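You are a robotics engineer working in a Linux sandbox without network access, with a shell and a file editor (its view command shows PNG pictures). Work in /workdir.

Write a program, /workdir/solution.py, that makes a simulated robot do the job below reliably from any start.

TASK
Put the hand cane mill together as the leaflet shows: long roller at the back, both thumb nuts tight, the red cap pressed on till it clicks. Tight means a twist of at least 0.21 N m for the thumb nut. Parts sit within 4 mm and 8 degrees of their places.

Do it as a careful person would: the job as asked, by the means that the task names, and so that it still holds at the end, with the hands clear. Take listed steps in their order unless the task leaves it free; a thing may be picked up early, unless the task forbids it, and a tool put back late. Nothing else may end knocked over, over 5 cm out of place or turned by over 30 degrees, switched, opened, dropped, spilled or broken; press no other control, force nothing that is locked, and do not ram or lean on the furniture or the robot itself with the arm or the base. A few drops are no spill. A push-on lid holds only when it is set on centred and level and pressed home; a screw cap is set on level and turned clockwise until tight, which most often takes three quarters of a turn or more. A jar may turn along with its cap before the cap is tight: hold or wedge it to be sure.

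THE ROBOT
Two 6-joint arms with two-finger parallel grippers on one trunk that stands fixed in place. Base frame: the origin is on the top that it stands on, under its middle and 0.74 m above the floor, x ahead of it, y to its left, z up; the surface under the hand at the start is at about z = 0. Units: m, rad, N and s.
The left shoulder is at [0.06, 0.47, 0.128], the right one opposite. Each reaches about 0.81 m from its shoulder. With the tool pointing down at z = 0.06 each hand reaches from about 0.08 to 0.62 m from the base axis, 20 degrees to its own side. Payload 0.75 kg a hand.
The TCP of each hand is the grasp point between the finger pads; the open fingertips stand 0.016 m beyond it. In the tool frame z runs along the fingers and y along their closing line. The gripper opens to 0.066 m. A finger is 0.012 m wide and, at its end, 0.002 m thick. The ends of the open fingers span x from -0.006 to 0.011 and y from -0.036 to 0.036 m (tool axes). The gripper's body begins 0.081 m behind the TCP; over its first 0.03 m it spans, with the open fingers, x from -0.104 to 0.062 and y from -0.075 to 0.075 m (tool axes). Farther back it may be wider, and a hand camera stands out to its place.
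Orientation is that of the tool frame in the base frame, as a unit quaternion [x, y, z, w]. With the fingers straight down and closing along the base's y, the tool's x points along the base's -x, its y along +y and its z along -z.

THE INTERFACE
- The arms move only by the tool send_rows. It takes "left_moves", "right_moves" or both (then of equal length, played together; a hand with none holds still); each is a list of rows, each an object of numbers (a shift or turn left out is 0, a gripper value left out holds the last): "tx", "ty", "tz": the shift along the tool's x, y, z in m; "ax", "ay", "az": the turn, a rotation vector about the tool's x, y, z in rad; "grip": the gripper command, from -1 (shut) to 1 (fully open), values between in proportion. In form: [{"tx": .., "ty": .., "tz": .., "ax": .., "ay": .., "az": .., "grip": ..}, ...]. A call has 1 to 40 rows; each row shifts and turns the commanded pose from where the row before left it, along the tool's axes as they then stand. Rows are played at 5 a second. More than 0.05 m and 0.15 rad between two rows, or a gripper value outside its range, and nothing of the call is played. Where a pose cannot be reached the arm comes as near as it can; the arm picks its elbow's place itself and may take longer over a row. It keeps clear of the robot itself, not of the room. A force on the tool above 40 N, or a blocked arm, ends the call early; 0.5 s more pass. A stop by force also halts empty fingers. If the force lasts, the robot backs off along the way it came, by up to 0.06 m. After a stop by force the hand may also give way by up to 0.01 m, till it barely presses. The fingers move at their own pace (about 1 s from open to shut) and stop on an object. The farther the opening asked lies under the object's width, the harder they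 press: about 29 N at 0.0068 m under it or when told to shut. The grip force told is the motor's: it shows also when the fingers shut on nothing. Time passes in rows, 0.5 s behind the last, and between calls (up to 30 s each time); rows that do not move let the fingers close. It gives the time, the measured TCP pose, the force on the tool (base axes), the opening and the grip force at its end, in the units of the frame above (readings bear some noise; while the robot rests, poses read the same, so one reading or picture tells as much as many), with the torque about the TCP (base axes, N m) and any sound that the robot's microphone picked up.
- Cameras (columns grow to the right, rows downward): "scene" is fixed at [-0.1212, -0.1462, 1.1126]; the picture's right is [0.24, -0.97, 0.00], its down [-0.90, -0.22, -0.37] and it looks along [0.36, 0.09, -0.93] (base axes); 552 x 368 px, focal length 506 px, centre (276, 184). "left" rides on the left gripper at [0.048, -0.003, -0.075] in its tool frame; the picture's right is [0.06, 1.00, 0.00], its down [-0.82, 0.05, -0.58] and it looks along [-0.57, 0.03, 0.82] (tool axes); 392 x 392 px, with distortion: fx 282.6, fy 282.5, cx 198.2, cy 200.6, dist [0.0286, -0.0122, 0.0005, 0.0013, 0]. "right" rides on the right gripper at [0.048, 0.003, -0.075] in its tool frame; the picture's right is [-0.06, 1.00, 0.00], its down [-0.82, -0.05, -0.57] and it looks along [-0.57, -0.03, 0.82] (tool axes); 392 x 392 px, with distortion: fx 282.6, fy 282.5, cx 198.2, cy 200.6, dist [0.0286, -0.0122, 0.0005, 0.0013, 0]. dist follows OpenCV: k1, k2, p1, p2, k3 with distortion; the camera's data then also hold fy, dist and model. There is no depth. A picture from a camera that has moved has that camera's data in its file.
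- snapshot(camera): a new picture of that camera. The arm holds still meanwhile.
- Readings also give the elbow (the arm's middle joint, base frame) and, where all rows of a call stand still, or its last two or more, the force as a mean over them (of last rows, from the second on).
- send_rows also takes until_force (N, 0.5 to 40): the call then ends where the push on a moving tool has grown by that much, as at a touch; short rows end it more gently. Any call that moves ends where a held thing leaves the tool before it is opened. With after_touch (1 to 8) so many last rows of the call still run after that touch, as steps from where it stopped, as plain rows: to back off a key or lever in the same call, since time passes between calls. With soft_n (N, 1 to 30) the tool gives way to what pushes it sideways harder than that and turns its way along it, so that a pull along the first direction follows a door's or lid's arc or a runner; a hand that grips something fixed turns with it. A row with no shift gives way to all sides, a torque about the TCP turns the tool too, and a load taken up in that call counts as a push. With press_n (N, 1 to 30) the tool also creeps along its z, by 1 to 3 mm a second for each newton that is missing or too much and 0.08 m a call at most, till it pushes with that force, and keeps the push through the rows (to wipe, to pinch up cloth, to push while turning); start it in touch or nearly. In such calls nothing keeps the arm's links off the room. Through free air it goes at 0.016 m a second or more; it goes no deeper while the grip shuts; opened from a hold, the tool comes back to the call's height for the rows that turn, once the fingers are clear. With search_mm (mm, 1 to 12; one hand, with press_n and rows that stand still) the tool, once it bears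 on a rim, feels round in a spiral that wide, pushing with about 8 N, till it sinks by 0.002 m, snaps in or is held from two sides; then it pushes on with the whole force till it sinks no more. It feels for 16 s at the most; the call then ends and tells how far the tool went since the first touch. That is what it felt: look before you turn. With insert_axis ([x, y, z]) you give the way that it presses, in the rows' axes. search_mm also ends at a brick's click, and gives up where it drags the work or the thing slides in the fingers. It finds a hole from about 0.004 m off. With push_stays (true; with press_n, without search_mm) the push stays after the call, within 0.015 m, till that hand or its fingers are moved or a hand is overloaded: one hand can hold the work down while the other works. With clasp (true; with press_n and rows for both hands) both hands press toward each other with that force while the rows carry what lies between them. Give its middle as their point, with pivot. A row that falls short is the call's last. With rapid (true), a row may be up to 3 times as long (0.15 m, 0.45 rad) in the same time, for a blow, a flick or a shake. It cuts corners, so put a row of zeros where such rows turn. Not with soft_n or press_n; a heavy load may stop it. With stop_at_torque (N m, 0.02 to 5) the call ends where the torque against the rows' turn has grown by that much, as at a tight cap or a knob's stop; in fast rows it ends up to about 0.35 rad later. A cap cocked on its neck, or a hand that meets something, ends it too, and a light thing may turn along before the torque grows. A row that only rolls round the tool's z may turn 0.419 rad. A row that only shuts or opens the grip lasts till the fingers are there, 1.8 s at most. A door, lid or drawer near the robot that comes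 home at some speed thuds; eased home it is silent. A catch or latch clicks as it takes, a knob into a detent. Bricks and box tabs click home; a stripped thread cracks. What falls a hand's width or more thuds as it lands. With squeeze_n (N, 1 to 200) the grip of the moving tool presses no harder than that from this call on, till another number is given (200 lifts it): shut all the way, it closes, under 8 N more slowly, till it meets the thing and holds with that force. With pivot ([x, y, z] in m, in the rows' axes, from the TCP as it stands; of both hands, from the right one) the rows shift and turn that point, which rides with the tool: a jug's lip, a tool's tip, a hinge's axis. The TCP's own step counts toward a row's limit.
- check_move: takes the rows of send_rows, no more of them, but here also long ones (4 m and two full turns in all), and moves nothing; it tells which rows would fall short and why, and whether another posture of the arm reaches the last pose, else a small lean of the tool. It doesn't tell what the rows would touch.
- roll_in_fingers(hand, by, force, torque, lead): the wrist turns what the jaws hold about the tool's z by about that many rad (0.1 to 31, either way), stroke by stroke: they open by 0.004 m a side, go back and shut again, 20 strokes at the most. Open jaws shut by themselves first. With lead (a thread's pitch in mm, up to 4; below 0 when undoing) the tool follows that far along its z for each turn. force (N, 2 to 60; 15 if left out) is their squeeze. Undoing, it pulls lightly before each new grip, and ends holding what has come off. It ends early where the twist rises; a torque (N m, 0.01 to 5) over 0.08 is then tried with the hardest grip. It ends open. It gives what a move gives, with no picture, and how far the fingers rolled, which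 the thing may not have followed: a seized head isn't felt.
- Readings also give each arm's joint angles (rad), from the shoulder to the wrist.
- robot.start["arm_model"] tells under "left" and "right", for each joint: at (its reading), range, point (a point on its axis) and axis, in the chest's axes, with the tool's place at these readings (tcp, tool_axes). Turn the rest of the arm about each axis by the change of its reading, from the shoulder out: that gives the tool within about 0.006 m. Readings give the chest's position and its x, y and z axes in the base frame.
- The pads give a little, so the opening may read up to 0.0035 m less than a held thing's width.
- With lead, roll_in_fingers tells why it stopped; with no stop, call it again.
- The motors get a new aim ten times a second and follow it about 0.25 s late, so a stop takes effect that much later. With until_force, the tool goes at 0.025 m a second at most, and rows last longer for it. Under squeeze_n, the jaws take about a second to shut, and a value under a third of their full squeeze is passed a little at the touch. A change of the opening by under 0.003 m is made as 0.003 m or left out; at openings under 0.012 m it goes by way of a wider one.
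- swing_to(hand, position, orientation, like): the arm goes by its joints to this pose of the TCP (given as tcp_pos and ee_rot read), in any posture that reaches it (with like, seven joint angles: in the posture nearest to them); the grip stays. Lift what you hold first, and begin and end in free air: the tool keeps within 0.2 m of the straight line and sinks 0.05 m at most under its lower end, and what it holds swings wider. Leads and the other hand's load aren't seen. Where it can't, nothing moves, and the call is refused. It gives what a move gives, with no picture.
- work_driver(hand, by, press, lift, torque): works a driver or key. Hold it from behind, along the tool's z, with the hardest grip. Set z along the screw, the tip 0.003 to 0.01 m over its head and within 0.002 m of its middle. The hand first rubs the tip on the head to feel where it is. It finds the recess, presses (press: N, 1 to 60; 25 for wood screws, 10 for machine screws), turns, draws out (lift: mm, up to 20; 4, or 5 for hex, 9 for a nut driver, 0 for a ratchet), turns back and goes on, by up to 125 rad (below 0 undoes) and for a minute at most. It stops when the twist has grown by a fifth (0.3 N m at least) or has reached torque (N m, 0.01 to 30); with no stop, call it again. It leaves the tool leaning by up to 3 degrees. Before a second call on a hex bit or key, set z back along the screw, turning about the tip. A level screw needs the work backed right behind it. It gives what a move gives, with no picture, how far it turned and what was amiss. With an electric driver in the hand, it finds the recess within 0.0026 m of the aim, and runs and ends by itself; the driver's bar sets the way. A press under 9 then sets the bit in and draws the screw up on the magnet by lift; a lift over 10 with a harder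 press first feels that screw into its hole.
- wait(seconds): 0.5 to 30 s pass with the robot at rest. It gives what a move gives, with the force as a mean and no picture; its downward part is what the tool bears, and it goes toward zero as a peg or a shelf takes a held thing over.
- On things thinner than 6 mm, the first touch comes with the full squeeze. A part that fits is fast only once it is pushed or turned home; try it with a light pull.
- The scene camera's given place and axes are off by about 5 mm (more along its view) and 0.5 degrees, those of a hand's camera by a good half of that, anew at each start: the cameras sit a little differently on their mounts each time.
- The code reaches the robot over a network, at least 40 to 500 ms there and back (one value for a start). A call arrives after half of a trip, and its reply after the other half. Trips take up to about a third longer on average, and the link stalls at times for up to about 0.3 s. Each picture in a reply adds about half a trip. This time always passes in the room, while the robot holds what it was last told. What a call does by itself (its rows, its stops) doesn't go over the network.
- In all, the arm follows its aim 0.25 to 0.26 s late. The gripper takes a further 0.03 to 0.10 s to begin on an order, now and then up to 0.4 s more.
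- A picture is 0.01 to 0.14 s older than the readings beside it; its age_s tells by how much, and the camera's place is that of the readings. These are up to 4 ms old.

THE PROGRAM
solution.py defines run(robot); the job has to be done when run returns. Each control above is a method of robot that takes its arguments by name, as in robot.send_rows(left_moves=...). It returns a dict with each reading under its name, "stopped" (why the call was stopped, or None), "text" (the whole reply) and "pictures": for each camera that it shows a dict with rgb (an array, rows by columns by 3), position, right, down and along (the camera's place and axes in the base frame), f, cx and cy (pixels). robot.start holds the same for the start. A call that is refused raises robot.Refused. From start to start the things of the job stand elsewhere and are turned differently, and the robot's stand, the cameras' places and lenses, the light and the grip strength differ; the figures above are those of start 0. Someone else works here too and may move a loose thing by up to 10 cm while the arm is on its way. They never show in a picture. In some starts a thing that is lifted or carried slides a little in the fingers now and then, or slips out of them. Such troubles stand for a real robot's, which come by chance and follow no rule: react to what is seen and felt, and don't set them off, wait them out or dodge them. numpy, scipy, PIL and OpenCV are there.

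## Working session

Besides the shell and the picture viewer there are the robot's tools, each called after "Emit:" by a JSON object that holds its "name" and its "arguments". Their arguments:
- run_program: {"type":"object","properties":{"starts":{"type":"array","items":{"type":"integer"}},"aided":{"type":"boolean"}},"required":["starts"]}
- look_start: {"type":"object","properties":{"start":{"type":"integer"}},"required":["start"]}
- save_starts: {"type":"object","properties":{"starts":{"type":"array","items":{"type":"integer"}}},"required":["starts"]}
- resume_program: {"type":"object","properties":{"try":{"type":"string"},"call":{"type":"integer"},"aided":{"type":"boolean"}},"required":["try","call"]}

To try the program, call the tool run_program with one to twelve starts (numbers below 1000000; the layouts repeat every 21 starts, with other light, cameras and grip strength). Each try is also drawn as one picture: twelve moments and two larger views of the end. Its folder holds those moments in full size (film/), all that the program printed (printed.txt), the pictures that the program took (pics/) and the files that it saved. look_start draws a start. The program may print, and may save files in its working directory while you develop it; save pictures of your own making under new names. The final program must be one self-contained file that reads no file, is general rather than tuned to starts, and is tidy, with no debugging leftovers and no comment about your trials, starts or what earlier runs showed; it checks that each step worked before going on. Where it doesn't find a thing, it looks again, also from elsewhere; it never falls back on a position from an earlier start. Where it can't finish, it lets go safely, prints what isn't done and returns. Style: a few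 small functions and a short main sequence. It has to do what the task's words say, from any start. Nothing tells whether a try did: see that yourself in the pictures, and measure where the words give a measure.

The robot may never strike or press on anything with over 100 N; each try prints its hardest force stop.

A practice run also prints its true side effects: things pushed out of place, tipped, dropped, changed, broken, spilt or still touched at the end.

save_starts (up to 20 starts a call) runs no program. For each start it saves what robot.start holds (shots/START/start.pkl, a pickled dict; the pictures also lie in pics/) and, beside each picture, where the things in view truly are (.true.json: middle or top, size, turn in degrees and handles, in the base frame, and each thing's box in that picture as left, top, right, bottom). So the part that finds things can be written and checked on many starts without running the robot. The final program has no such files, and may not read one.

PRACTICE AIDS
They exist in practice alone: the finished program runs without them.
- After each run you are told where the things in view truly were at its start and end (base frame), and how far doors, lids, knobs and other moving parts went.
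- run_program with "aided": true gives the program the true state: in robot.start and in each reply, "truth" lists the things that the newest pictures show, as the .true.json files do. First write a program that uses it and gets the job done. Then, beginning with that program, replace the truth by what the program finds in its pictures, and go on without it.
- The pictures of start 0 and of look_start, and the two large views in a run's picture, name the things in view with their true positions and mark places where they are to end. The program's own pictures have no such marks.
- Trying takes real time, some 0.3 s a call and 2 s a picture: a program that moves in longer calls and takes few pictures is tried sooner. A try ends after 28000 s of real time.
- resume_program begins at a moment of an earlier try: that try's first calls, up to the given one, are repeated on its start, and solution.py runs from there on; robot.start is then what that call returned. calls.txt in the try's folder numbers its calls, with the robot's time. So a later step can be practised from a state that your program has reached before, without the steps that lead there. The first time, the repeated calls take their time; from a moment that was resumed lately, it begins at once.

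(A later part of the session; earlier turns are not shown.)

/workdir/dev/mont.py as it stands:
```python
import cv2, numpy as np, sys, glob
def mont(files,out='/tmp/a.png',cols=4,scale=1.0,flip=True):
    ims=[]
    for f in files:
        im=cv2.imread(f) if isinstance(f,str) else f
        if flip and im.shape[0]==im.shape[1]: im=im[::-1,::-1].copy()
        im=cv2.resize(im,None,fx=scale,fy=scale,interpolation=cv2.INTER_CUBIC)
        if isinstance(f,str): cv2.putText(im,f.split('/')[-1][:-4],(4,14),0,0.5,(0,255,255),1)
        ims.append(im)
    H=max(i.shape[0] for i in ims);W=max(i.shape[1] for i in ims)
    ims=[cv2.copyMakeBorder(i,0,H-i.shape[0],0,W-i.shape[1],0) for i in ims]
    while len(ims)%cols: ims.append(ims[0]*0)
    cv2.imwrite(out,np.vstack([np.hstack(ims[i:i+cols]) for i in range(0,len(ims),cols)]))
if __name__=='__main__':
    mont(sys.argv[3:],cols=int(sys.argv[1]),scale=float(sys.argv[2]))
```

View /tmp/a1.png

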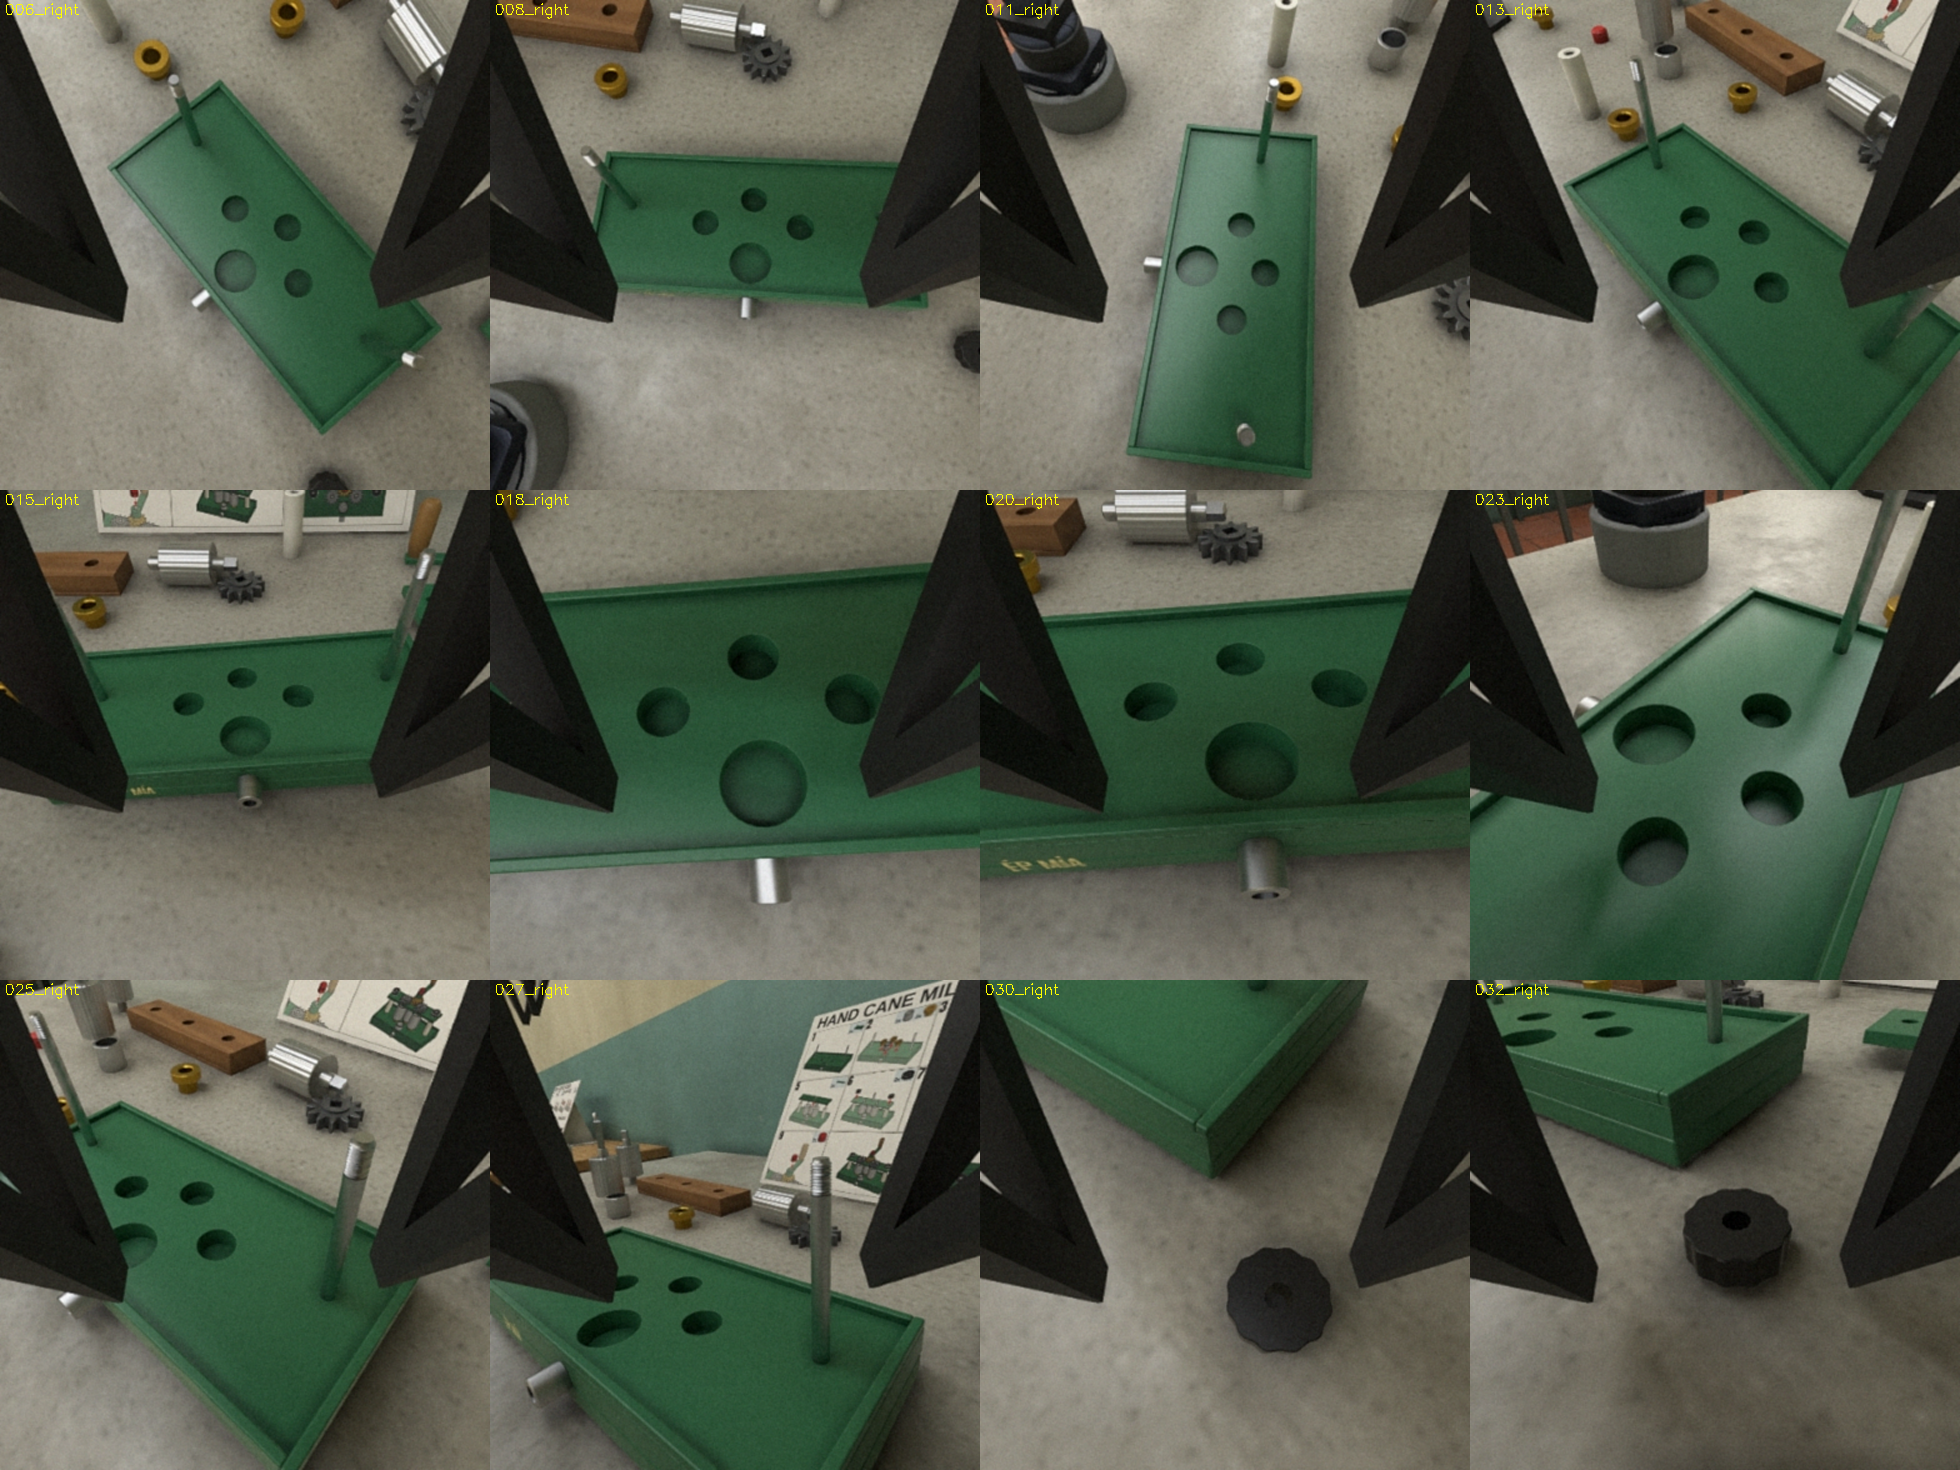

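View /tmp/a2.png

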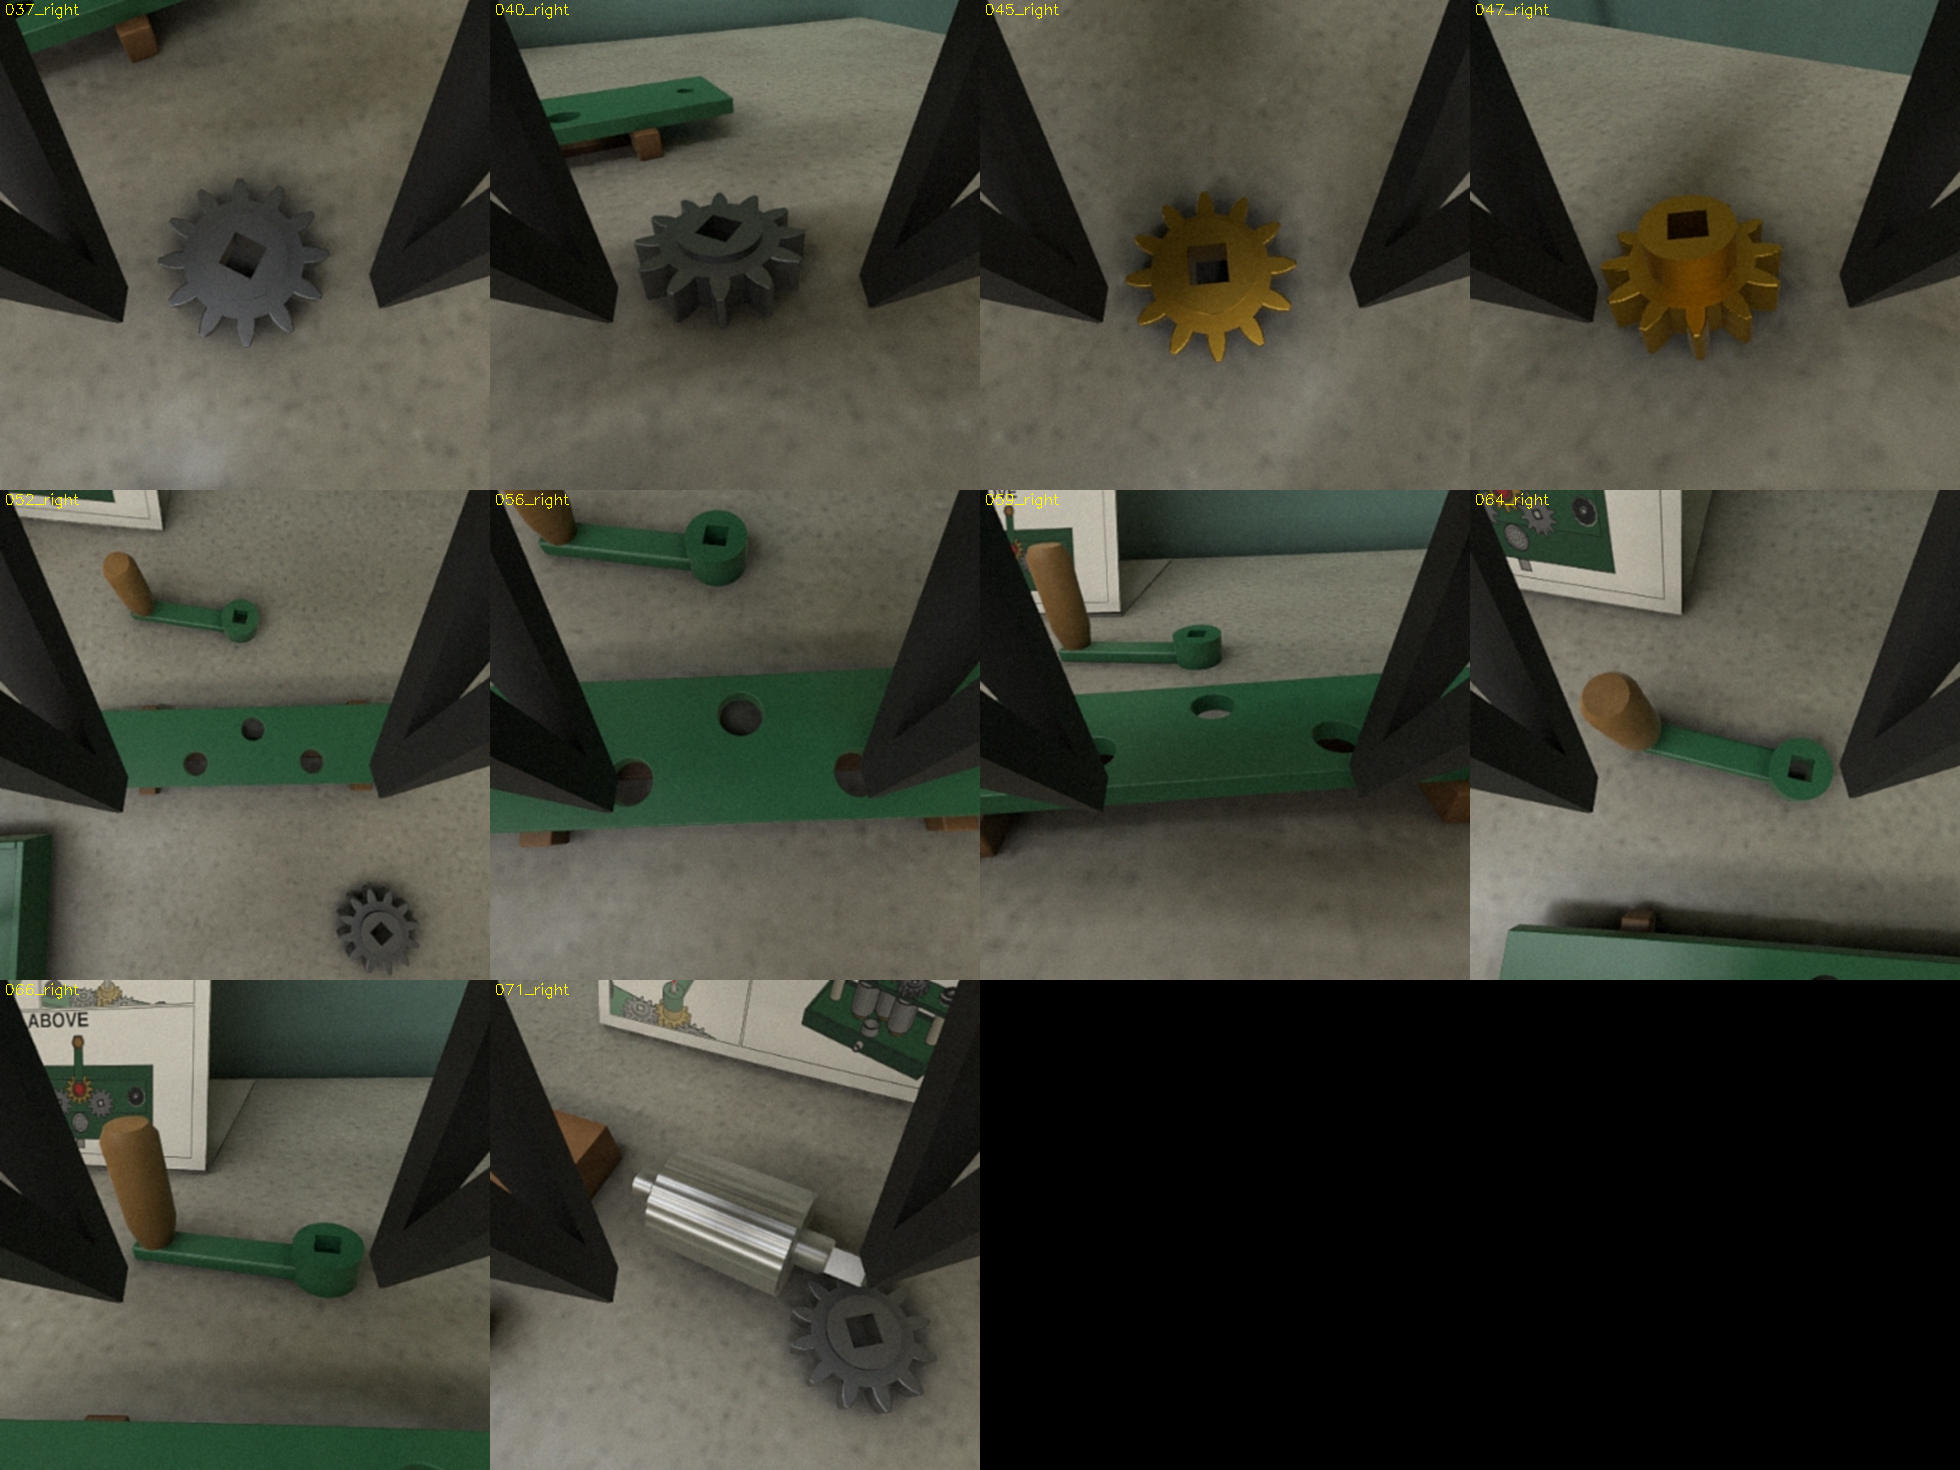

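View /tmp/a3.png

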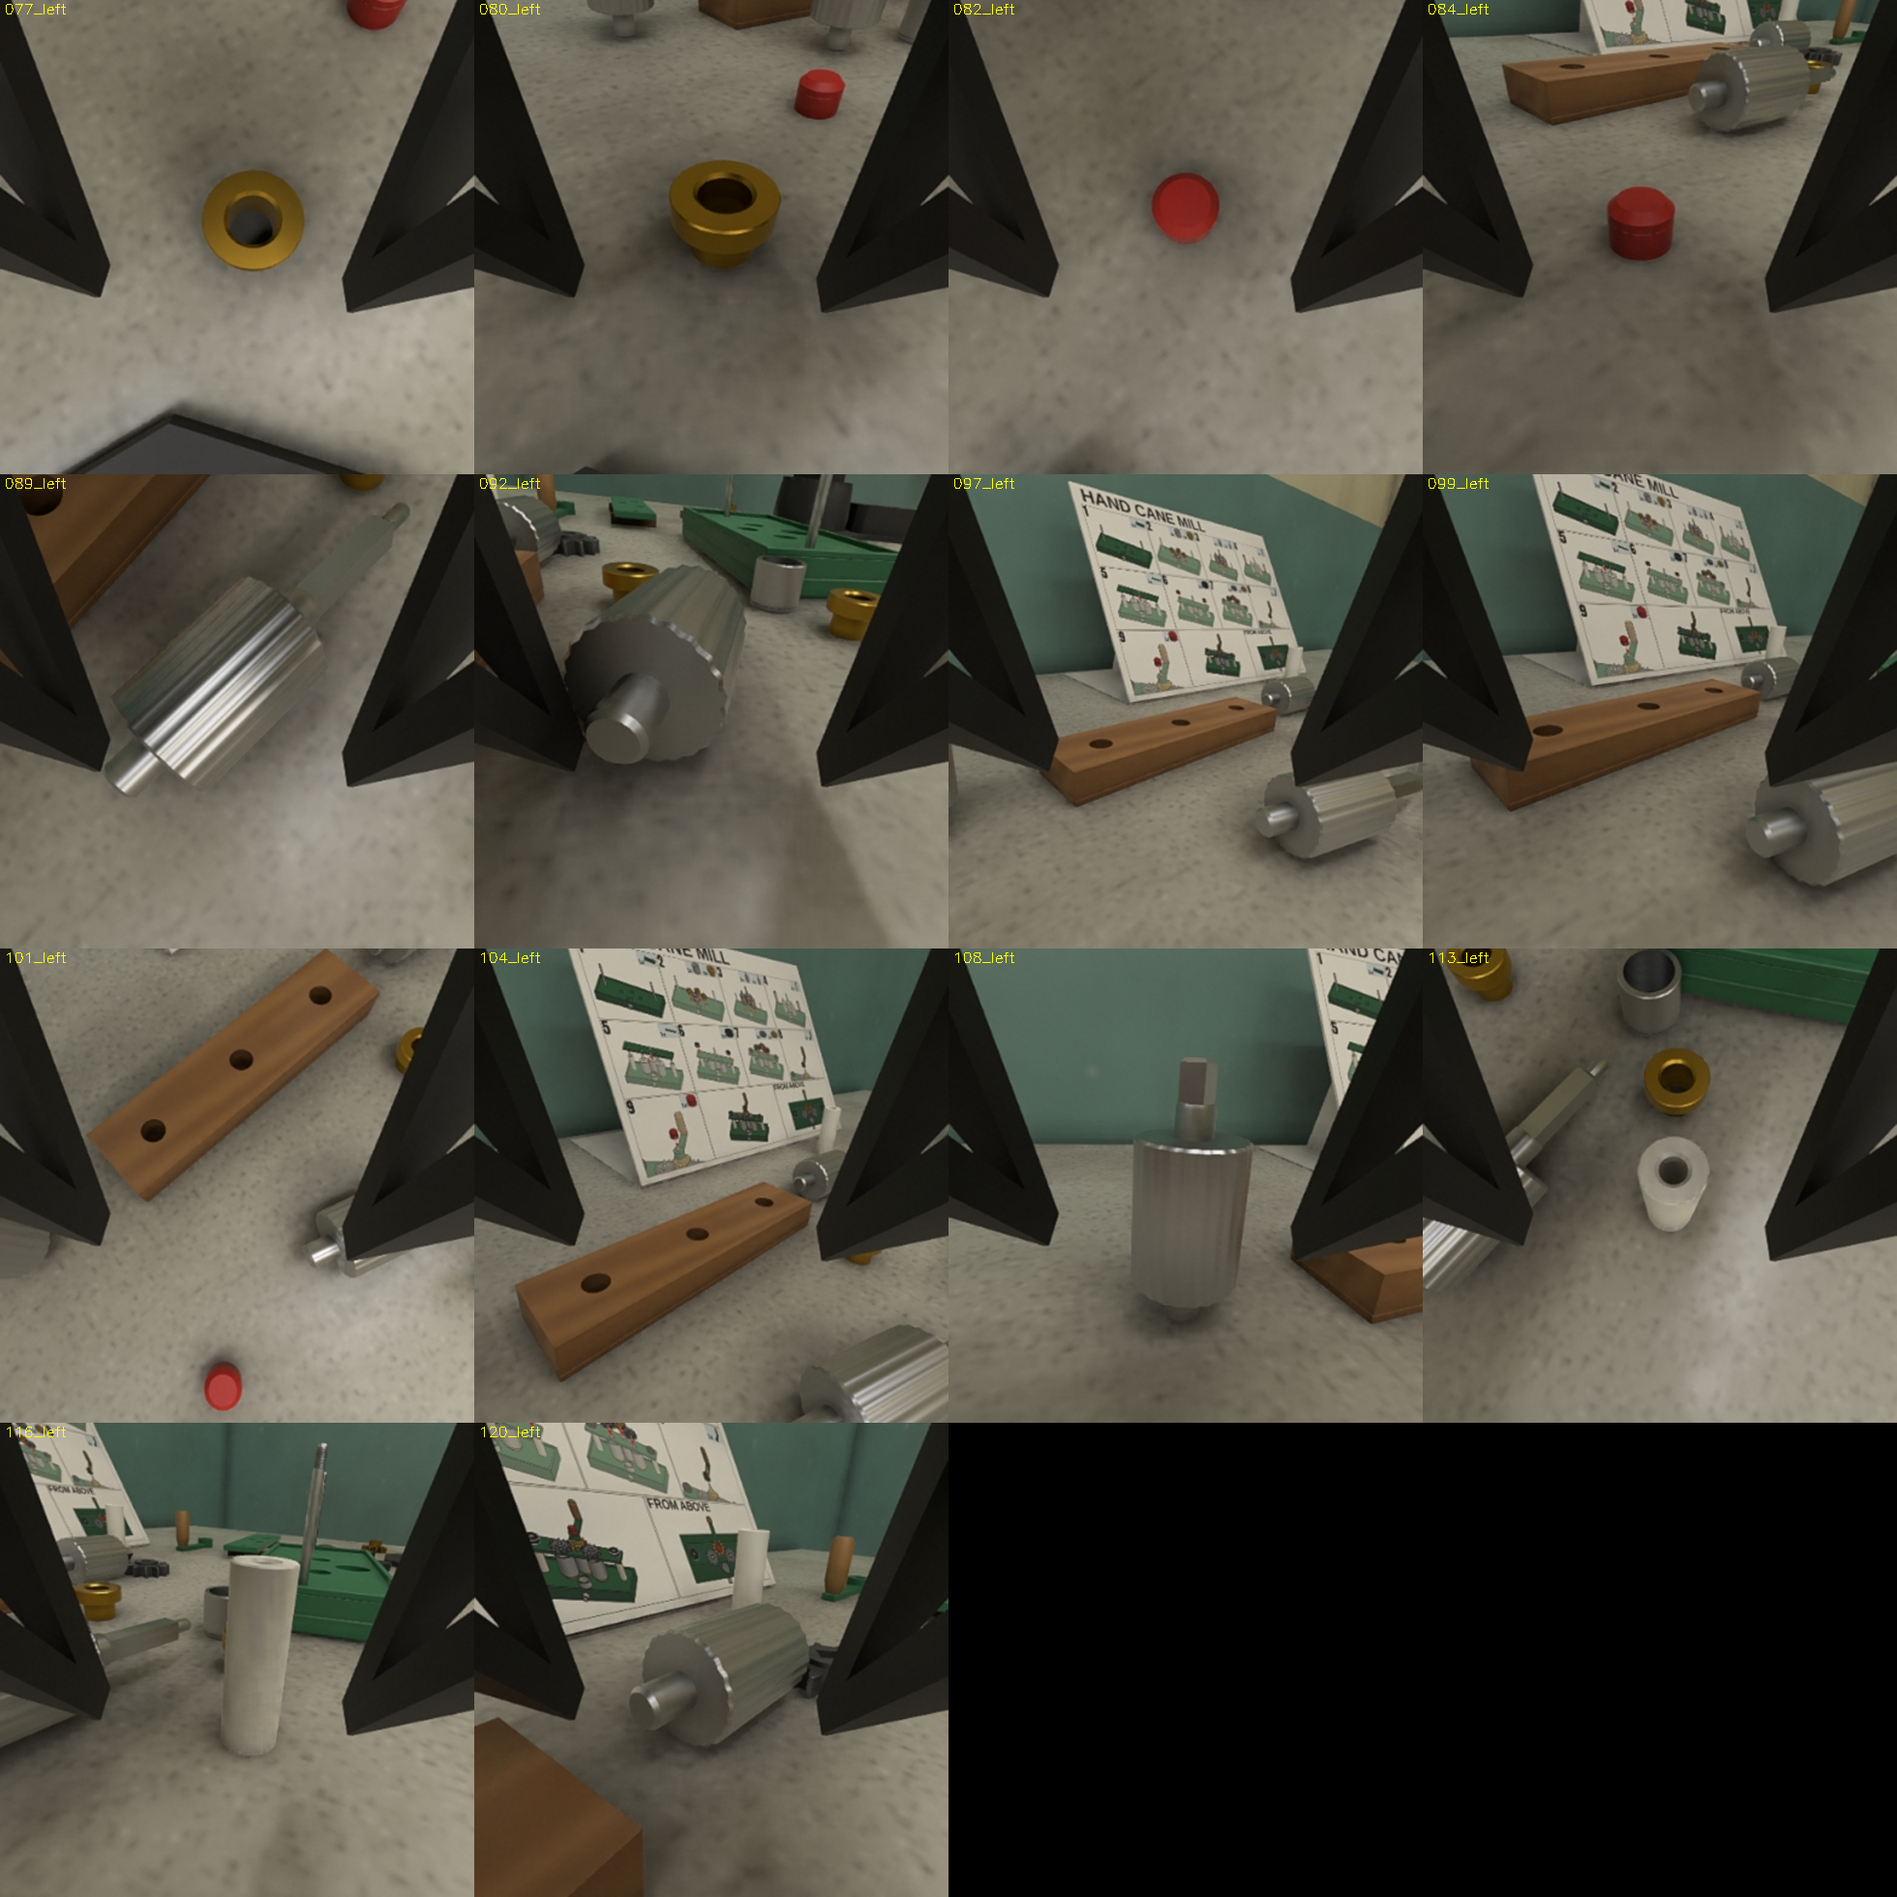

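```bash
cd /workdir; cat > dev/vis.py <<'E'
import numpy as np, cv2
from scipy.spatial.transform import Rotation as Rot

def frame(p=(0,0,0), R=None):
    T=np.eye(4); T[:3,3]=p
    if R is not None: T[:3,:3]=R
    return T
def turn(v): return cv2.Rodrigues(np.asarray(v,float))[0]
def rotvec(R): return Rot.from_matrix(R[:3,:3]).as_rotvec()
def nudge(d): return frame(d[:3],turn(d[3:]))
def gap(A,B):
    D=inv(A)@B; return np.r_[D[:3,3],rotvec(D)]
def inv(T): return frame(-T[:3,:3].T@T[:3,3],T[:3,:3].T)
def apply(T,P): return np.asarray(P)@T[:3,:3].T+T[:3,3]

class View:
    def __init__(s,pic):
        s.rgb=pic['rgb']; s.h,s.w=s.rgb.shape[:2]
        s.img=np.log(s.rgb.astype(np.float32)+25)
        s.f=np.array([pic['f'],pic.get('fy',pic['f'])]); s.c=np.array([pic['cx'],pic['cy']])-0.5
        s.dist=np.array(pic.get('dist',np.zeros(5)),float)
        U,_,V=np.linalg.svd(np.array([pic['right'],pic['down'],pic['along']]).T)
        s.T=frame(pic['position'],U@V)
        s.free=np.ones((s.h,s.w),np.uint8)
    def px(s,P):
        q=P[...,:2]/np.maximum(P[...,2:],1e-3); x,y=q[...,0],q[...,1]
        r=np.minimum(x*x+y*y,1.5); k1,k2,p1,p2,_=s.dist; g=1+k1*r+k2*r*r
        return np.stack([x*g+2*p1*x*y+p2*(r+2*x*x),y*g+2*p2*x*y+p1*(r+2*y*y)],-1)*s.f+s.c
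    def ray(s,uv):
        K=np.array([[s.f[0],0,s.c[0]],[0,s.f[1],s.c[1]],[0,0,1]])
        q=cv2.undistortPoints(np.asarray(uv,float).reshape(-1,1,2),K,s.dist).reshape(-1,2)
        return np.c_[q,np.ones(len(q))]
    def inside(s,uv,m=2):
        ok=(uv[:,0]>m)&(uv[:,0]<s.w-1-m)&(uv[:,1]>m)&(uv[:,1]<s.h-1-m)
        i=np.where(ok[:,None],uv+0.5,0).astype(int)
        return ok&(s.free[i[:,1],i[:,0]]>0)

def line(a,b,step):
    a,b=np.asarray(a,float),np.asarray(b,float); L=np.linalg.norm(b-a); n=max(1,int(L/step))
    return np.c_[a+np.outer((np.arange(n)+0.5)/n,b-a),np.tile((b-a)/L,(n,1))]
def ring(x,y,z,r,step):
    n=max(10,int(6.28*r/step)); a=np.arange(n)*2*np.pi/n; c,s=np.cos(a),np.sin(a)
    return np.c_[x+r*c,y+r*s,z+0*a,-s,c,0*a]
def outline(poly,z,step):
    return np.vstack([line([*a,z],[*b,z],step) for a,b in zip(poly,np.roll(poly,-1,0))])
def rect(x0,x1,y0,y1): return np.array([[x0,y0],[x1,y0],[x1,y1],[x0,y1]],float)
def flanks(x,y,z0,z1,r,eye,step):
    d=eye[:2]-[x,y]; D=np.linalg.norm(d)
    if D<1.2*r: return np.zeros((0,6))
    a=np.arctan2(d[1],d[0])+np.array([1,-1])*np.arccos(r/D)
    return np.vstack([line([x+r*np.cos(b),y+r*np.sin(b),z0],[x+r*np.cos(b),y+r*np.sin(b),z1],step) for b in a])

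def search(view,uv,nrm,span):
    """colour gradient along each normal: returns offsets and strengths"""
    k=np.arange(-span-2,span+3,dtype=np.float32)
    tan=nrm[:,::-1]*[1,-1]; prof=0
    for t in (-1,0,1):
        g=((uv+t*tan)[:,None]+k[None,:,None]*nrm[:,None]).astype(np.float32)
        prof=prof+cv2.remap(view.img,g[...,0],g[...,1],cv2.INTER_LINEAR,borderMode=cv2.BORDER_REPLICATE)
    d=np.linalg.norm(prof[:,2:]-prof[:,:-2],axis=2)/3
    a,b,c=d[:,:-2],d[:,1:-1],d[:,2:]
    peak=(b>=a)&(b>c)
    off=k[2:-2]+np.clip(0.5*(a-c)/np.minimum(a-2*b+c,-1e-6),-0.5,0.5)
    val=np.where(peak,np.sqrt(b)*np.exp(-0.5*(off/(0.8*span))**2),0)
    i=val.argmax(1); j=np.arange(len(i))
    return off[j,i],np.where(val[j,i]>0,b[j,i],0)
def project(view,T,E):
    P=apply(T,E[:,:3]); uv=view.px(P)
    t=view.px(P+1e-4*E[:,3:6]@T[:3,:3].T)-uv
    t/=np.linalg.norm(t,axis=1,keepdims=True)+1e-12
    return P,uv,t[:,::-1]*[1,-1]
def load(path):
    import json
    d=json.load(open(path[:-4]+'.json')); d['rgb']=cv2.imread(path)[:,:,::-1].copy(); return View(d)
def draw(view,uvs,scale=3,cols=((0,255,255),(255,0,255),(255,255,0),(0,0,255),(0,255,0),(255,128,0))):
    im=cv2.resize(view.rgb[:,:,::-1],None,fx=scale,fy=scale,interpolation=cv2.INTER_CUBIC)
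    for k,uv in enumerate(uvs):
        for u,v in uv:
            if abs(u)<1e4 and abs(v)<1e4: cv2.circle(im,(int((u+0.5)*scale),int((v+0.5)*scale)),1 if scale>=2 else 0,cols[k%len(cols)],-1)
    return im
E
cat > dev/footcal.py <<'E'
from vis import *
import glob
from scipy.optimize import least_squares
from mont import mont
G=dict(L=0.135,y0=-0.06,y1=0.06,rim=0.004,zr=0.032,zf=0.027,hx=0.039,hy=0.0,by=0.0225,cy=-0.032,rh=0.011,rc=0.017,sx=0.108,sy=0.012)
def edges(g,eye=None,step=0.003):
    E=[outline(rect(-g['L'],g['L'],g['y0'],g['y1']),g['zr'],step*2)]
    return E
# hand-picked hole centres (flipped montage coordinates) give the first poses
pts={'006':[(235,208),(287,227),(298,283),(235,270),(222,82),(440,328),(323,432),(109,167)],
     '008':[(215,222),(263,200),(310,227),(260,262),(118,153),None,(436,308),None],
     '011':[(261,224),(285,272),(252,319),(217,266),(338,136),(331,476),(147,452),(207,124)],
     '013':[(224,216),(283,232),(301,287),(223,276),(213,124),(493,328),None,(94,185)],
     '015':[(188,213),(242,188),(298,205),(245,245),None,None,None,None],
     '018':[(173,222),(263,167),(362,209),(273,293),None,None,None,None],
     '020':[(170,211),(260,169),(359,198),(271,270),None,None,None,None],
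     '023':[(296,220),(302,308),(183,361),(183,243),None,None,None,(285,99)],
     '025':[(131,207),(196,213),(216,264),(131,266),(120,122),None,None,None]}
pts['023']=[(296,220),(302,308),(183,361),(183,243),None,None,None,(285,99)]
g=G
def P3(g): return np.array([[-g['hx'],g['hy'],g['zf']],[0,g['by'],g['zf']],[g['hx'],g['hy'],g['zf']],[0,g['cy'],g['zf']],[-g['L'],g['y1'],g['zr']],[g['L'],g['y1'],g['zr']],[g['L'],g['y0'],g['zr']],[-g['L'],g['y0'],g['zr']]])
W=frame([0.211,-0.147,0],turn([0,0,np.radians(-79)]))@frame([0,0.009,0])
V={k:load(f'../runs/005_start0/pics/{k}_right.png') for k in pts}
keys=['y1','hx','hy','by','cy','zf']
def res(x):
    g=dict(G); g.update(zip(keys,x)); g['y0']=-g['y1']; r=[]
    for i,(k,p) in enumerate(pts.items()):
        d=x[len(keys)+6*i:][:6]
        T=inv(V[k].T)@W@nudge(d)
        uv=V[k].px(apply(T,P3(g)))
        for a,b in zip(uv,p):
            if b: r+=list(a-(391.5-np.array(b)/1.25))
        r+=list(d/[.02,.02,.02,.1,.1,.1])
    return np.array(r)
x=least_squares(res,np.r_[[G[k] for k in keys],np.zeros(6*len(pts))],x_scale=0.01)
print(dict(zip(keys,x.x.round(4))),np.std(x.fun))
import pickle
Ts={}
for i,k in enumerate(pts):
    d=x.x[len(keys)+6*i:][:6]; print(k,(d[:3]*1000).round(1),np.degrees(d[3:]).round(1)); Ts[k]=inv(V[k].T)@W@nudge(d)
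pickle.dump(Ts,open('/tmp/Ts.pkl','wb'))
E
cd dev; python3 footcal.py
```

```text
{'y1': np.float64(0.061), 'hx': np.float64(0.0403), 'hy': np.float64(-0.0012), 'by': np.float64(0.022), 'cy': np.float64(-0.0344), 'zf': np.float64(0.0291)} 0.4203043179953011
006 [23.6 11.9  9. ] [-0.2 -4.1  0.3]
008 [25.5  7.7  6.2] [-1.5 -3.6  0.7]
011 [21.5 12.4  6.2] [ 0.8 -2.9 -0.2]
013 [19.4  9.3 -1.6] [ 0.5 -2.7  1.2]
015 [17.  11.6  8.9] [ 0.5 -3.   0.8]
018 [14.8  2.9  5.6] [ 0.3 -3.2  2.3]
020 [13.   5.5  6.8] [ 1.1 -3.6  1.2]
023 [13.   4.8  2.4] [-0.  -2.4  1.4]
025 [ 13.8   5.5 -10.3] [ 1.4 -2.2  1.7]
```

```bash
cd /workdir; cat >> dev/vis.py <<'E'

class Rod:
    def __init__(s,r,z0,z1,x=0,y=0,show='tbs'): s.r,s.z0,s.z1,s.x,s.y,s.show=r,z0,z1,x,y,show
    def edges(s,eye,step):
        E=[np.zeros((0,6))]
        if 't' in s.show: E.append(ring(s.x,s.y,s.z1,s.r,step))
        if 'b' in s.show: E.append(ring(s.x,s.y,s.z0,s.r,step))
        if 's' in s.show: E.append(flanks(s.x,s.y,s.z0,s.z1,s.r,eye,step))
        return np.vstack(E)
    def hides(s,eye,P,pad):
        d=P-eye; o=eye[:2]-[s.x,s.y]
        a=(d[:,:2]**2).sum(1)+1e-12; b=d[:,:2]@o; q=b*b-a*(o@o-(s.r+pad)**2)
        w=np.sqrt(np.maximum(q,0)); dz=np.where(abs(d[:,2])<1e-9,1e-9,d[:,2])
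        u,v=(s.z0-pad-eye[2])/dz,(s.z1+pad-eye[2])/dz
        return (q>0)&(np.maximum(np.maximum((-b-w)/a,np.minimum(u,v)),0)<np.minimum(np.minimum((w-b)/a,np.maximum(u,v)),1))
class Slab:
    def __init__(s,poly,z0,z1,show='tbs'):
        s.poly,s.z0,s.z1,s.show=np.asarray(poly,float),z0,z1,show
        e=np.roll(s.poly,-1,0)-s.poly; n=np.c_[e[:,1],-e[:,0]]/np.linalg.norm(e,axis=1)[:,None]
        s.n=np.vstack([np.c_[n,0*n[:,0]],[0,0,1],[0,0,-1]]); s.d=np.r_[(n*s.poly).sum(1),z1,-z0]
    def edges(s,eye,step):
        E=[np.zeros((0,6))]
        if 't' in s.show: E.append(outline(s.poly,s.z1,step))
        if 'b' in s.show: E.append(outline(s.poly,s.z0,step))
        if 's' in s.show: E+=[line([*a,s.z0],[*a,s.z1],step) for a in s.poly]
        return np.vstack(E)
    def hides(s,eye,P,pad):
        den=(P-eye)@s.n.T; den=np.where(abs(den)<1e-9,1e-9,den); t=(s.d+pad-s.n@eye)/den
        return np.maximum(np.where(den<0,t,0).max(1),0)<np.minimum(np.where(den>0,t,1).min(1),1)
class Mark:
    def __init__(s,fn): s.fn=fn
    def edges(s,eye,step): return s.fn(step)
    def hides(s,eye,P,pad): return np.zeros(len(P),bool)
def Ring(r,z,x=0,y=0): return Mark(lambda step: ring(x,y,z,r,step))
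def Outline(poly,z): return Mark(lambda step: outline(np.asarray(poly),z,step))

def visible(view,model,T,step,E=None):
    eye=inv(T)[:3,3]
    E=np.vstack([m.edges(eye,step) for m in model])
    ok=np.ones(len(E),bool)
    for m in model: ok&=~m.hides(eye,E[:,:3],-1.5e-4)
    P,uv,n=project(view,T,E)
    return E,ok&view.inside(uv)&(P[:,2]>0.02)

def bundle(views,Ts,make,G,keys,spans=(5,3,2),sig=None,verbose=True,steppx=3):
    """joint fit of model dimensions and one pose a view"""
    from scipy.optimize import least_squares
    G=dict(G); Ts=list(Ts)
    for span in spans:
        obs=[]
        for v,T in zip(views,Ts):
            step=steppx*np.linalg.norm(T[:3,3])/v.f[0]
            E,ok=visible(v,make(G),T,step)
            P,uv,n=project(v,T,E); off,st=search(v,uv,n,span)
            ok&=st>0.05
            eye=inv(T)[:3,3]; dE=[]
            for k in keys:
                for e in (1e-7,-1e-7):
                    g=dict(G); g[k]+=e; E2=np.vstack([m.edges(eye,step) for m in make(g)])
                    if len(E2)==len(E): break
                dE.append((E2[:,:3]-E[:,:3])[ok]/e)
            obs.append((E[ok,:3],np.array(dE).reshape(len(keys),-1,3),(uv+off[:,None]*n)[ok],n[ok]))
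        nk=len(keys)
        def res(x):
            r=[]
            for i,(v,T,(P,dE,uv,n)) in enumerate(zip(views,Ts,obs)):
                d=x[nk+6*i:][:6]
                r.append(((v.px(apply(T@nudge(d),P+np.tensordot(x[:nk],dE,1)))-uv)*n).sum(1))
                r.append(d/(sig if sig is not None else [.02,.02,.02,.1,.1,.1]))
            r.append(x[:nk]/0.003)
            return np.concatenate(r)
        o=least_squares(res,np.zeros(nk+6*len(views)),loss='cauchy',f_scale=0.4,x_scale=0.001,max_nfev=15)
        for j,k in enumerate(keys): G[k]+=o.x[j]
        Ts=[T@nudge(o.x[nk+6*i:][:6]) for i,T in enumerate(Ts)]
        if verbose: print(span,'med',np.median(abs(o.fun)).round(3),{k:round(G[k]*1000,2) for k in keys})
    return G,Ts
def show(view,model,T,scale=2):
    E,ok=visible(view,model,T,4*np.linalg.norm(T[:3,3])/view.f[0])
    return draw(view,[project(view,T,E[ok])[1]],scale)
def mask_dark(v):
    g=v.rgb.astype(int); m=((g.max(2)<75)&(g[...,1]-g[...,0]<8)).astype(np.uint8)
    m=cv2.morphologyEx(m,cv2.MORPH_OPEN,np.ones((5,5),np.uint8))
    n,lab=cv2.connectedComponents(m); keep=np.isin(lab,[l for l in set(lab[200:,0])|set(lab[200:,-1]) if l])
    v.free=1-cv2.dilate(keep.astype(np.uint8),np.ones((9,9),np.uint8))
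E
cat > dev/footcal2.py <<'E'
from vis import *
import pickle
from mont import mont
G=dict(L=0.135,W=0.061,rx=0.004,ry=0.004,zr=0.032,zf=0.0291,hx=0.0403,hy=-0.0012,by=0.022,cy=-0.0344,rh=0.011,rc=0.017,sx=0.108,sy=0.011,rs=0.004,zs=0.121,z0=0.0)
def make(g):
    return [Slab(rect(-g['L'],g['L'],-g['W'],g['W']),g['z0'],g['zf'],'b'),Outline(rect(-g['L'],g['L'],-g['W'],g['W']),g['zr']),
      Outline(rect(-g['L']+g['rx'],g['L']-g['rx'],-g['W']+g['ry'],g['W']-g['ry']),g['zr']),
      Ring(g['rh'],g['zf'],g['hx'],g['hy']),Ring(g['rh'],g['zf'],-g['hx'],g['hy']),Ring(g['rh'],g['zf'],0,g['by']),Ring(g['rc'],g['zf'],0,g['cy']),
      Rod(g['rs'],g['zf'],g['zs'],g['sx'],g['sy'],'ts'),Rod(g['rs'],g['zf'],g['zs'],-g['sx'],g['sy'],'ts')]
if __name__=='__main__':
    Ts=pickle.load(open('/tmp/Ts.pkl','rb'))
    V=[load(f'../runs/005_start0/pics/{k}_right.png') for k in Ts]
    for v in V: mask_dark(v)
    keys=[k for k in G if k not in('L','zr')]
    G,T=bundle(V,Ts.values(),make,G,keys,spans=(4,4,3,2,2))
    pickle.dump((G,T),open('/tmp/GT.pkl','wb'))
    mont([show(v,make(G),t) for v,t in zip(V,T)][:6],cols=3,scale=0.85)
E
cd dev; time python3 footcal2.py
```

```text
4 med 0.275 {'W': np.float64(63.15), 'rx': np.float64(0.37), 'ry': np.float64(4.73), 'zf': np.float64(27.21), 'hx': np.float64(41.21), 'hy': np.float64(-0.45), 'by': np.float64(23.42), 'cy': np.float64(-34.2), 'rh': np.float64(11.63), 'rc': np.float64(17.68), 'sx': np.float64(109.13), 'sy': np.float64(11.6), 'rs': np.float64(3.94), 'zs': np.float64(121.4), 'z0': np.float64(0.19)}
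4 med 0.179 {'W': np.float64(63.3), 'rx': np.float64(0.06), 'ry': np.float64(4.81), 'zf': np.float64(27.09), 'hx': np.float64(41.3), 'hy': np.float64(-0.39), 'by': np.float64(23.51), 'cy': np.float64(-34.21), 'rh': np.float64(11.66), 'rc': np.float64(17.71), 'sx': np.float64(109.19), 'sy': np.float64(11.68), 'rs': np.float64(3.95), 'zs': np.float64(121.26), 'z0': np.float64(0.31)}
3 med 0.168 {'W': np.float64(63.31), 'rx': np.float64(0.04), 'ry': np.float64(4.83), 'zf': np.float64(27.08), 'hx': np.float64(41.31), 'hy': np.float64(-0.38), 'by': np.float64(23.52), 'cy': np.float64(-34.2), 'rh': np.float64(11.66), 'rc': np.float64(17.71), 'sx': np.float64(109.18), 'sy': np.float64(11.7), 'rs': np.float64(3.95), 'zs': np.float64(121.22), 'z0': np.float64(0.34)}
2 med 0.166 {'W': np.float64(63.32), 'rx': np.float64(0.02), 'ry': np.float64(4.84), 'zf': np.float64(27.08), 'hx': np.float64(41.32), 'hy': np.float64(-0.37), 'by': np.float64(23.52), 'cy': np.float64(-34.19), 'rh': np.float64(11.66), 'rc': np.float64(17.72), 'sx': np.float64(109.19), 'sy': np.float64(11.71), 'rs': np.float64(3.96), 'zs': np.float64(121.24), 'z0': np.float64(0.35)}
2 med 0.167 {'W': np.float64(63.32), 'rx': np.float64(0.02), 'ry': np.float64(4.84), 'zf': np.float64(27.08), 'hx': np.float64(41.31), 'hy': np.float64(-0.37), 'by': np.float64(23.52), 'cy': np.float64(-34.19), 'rh': np.float64(11.66), 'rc': np.float64(17.72), 'sx': np.float64(109.19), 'sy': np.float64(11.71), 'rs': np.float64(3.96), 'zs': np.float64(121.19), 'z0': np.float64(0.36)}
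real	0m5.440s
user	0m9.560s
sys	0m0.115s
```

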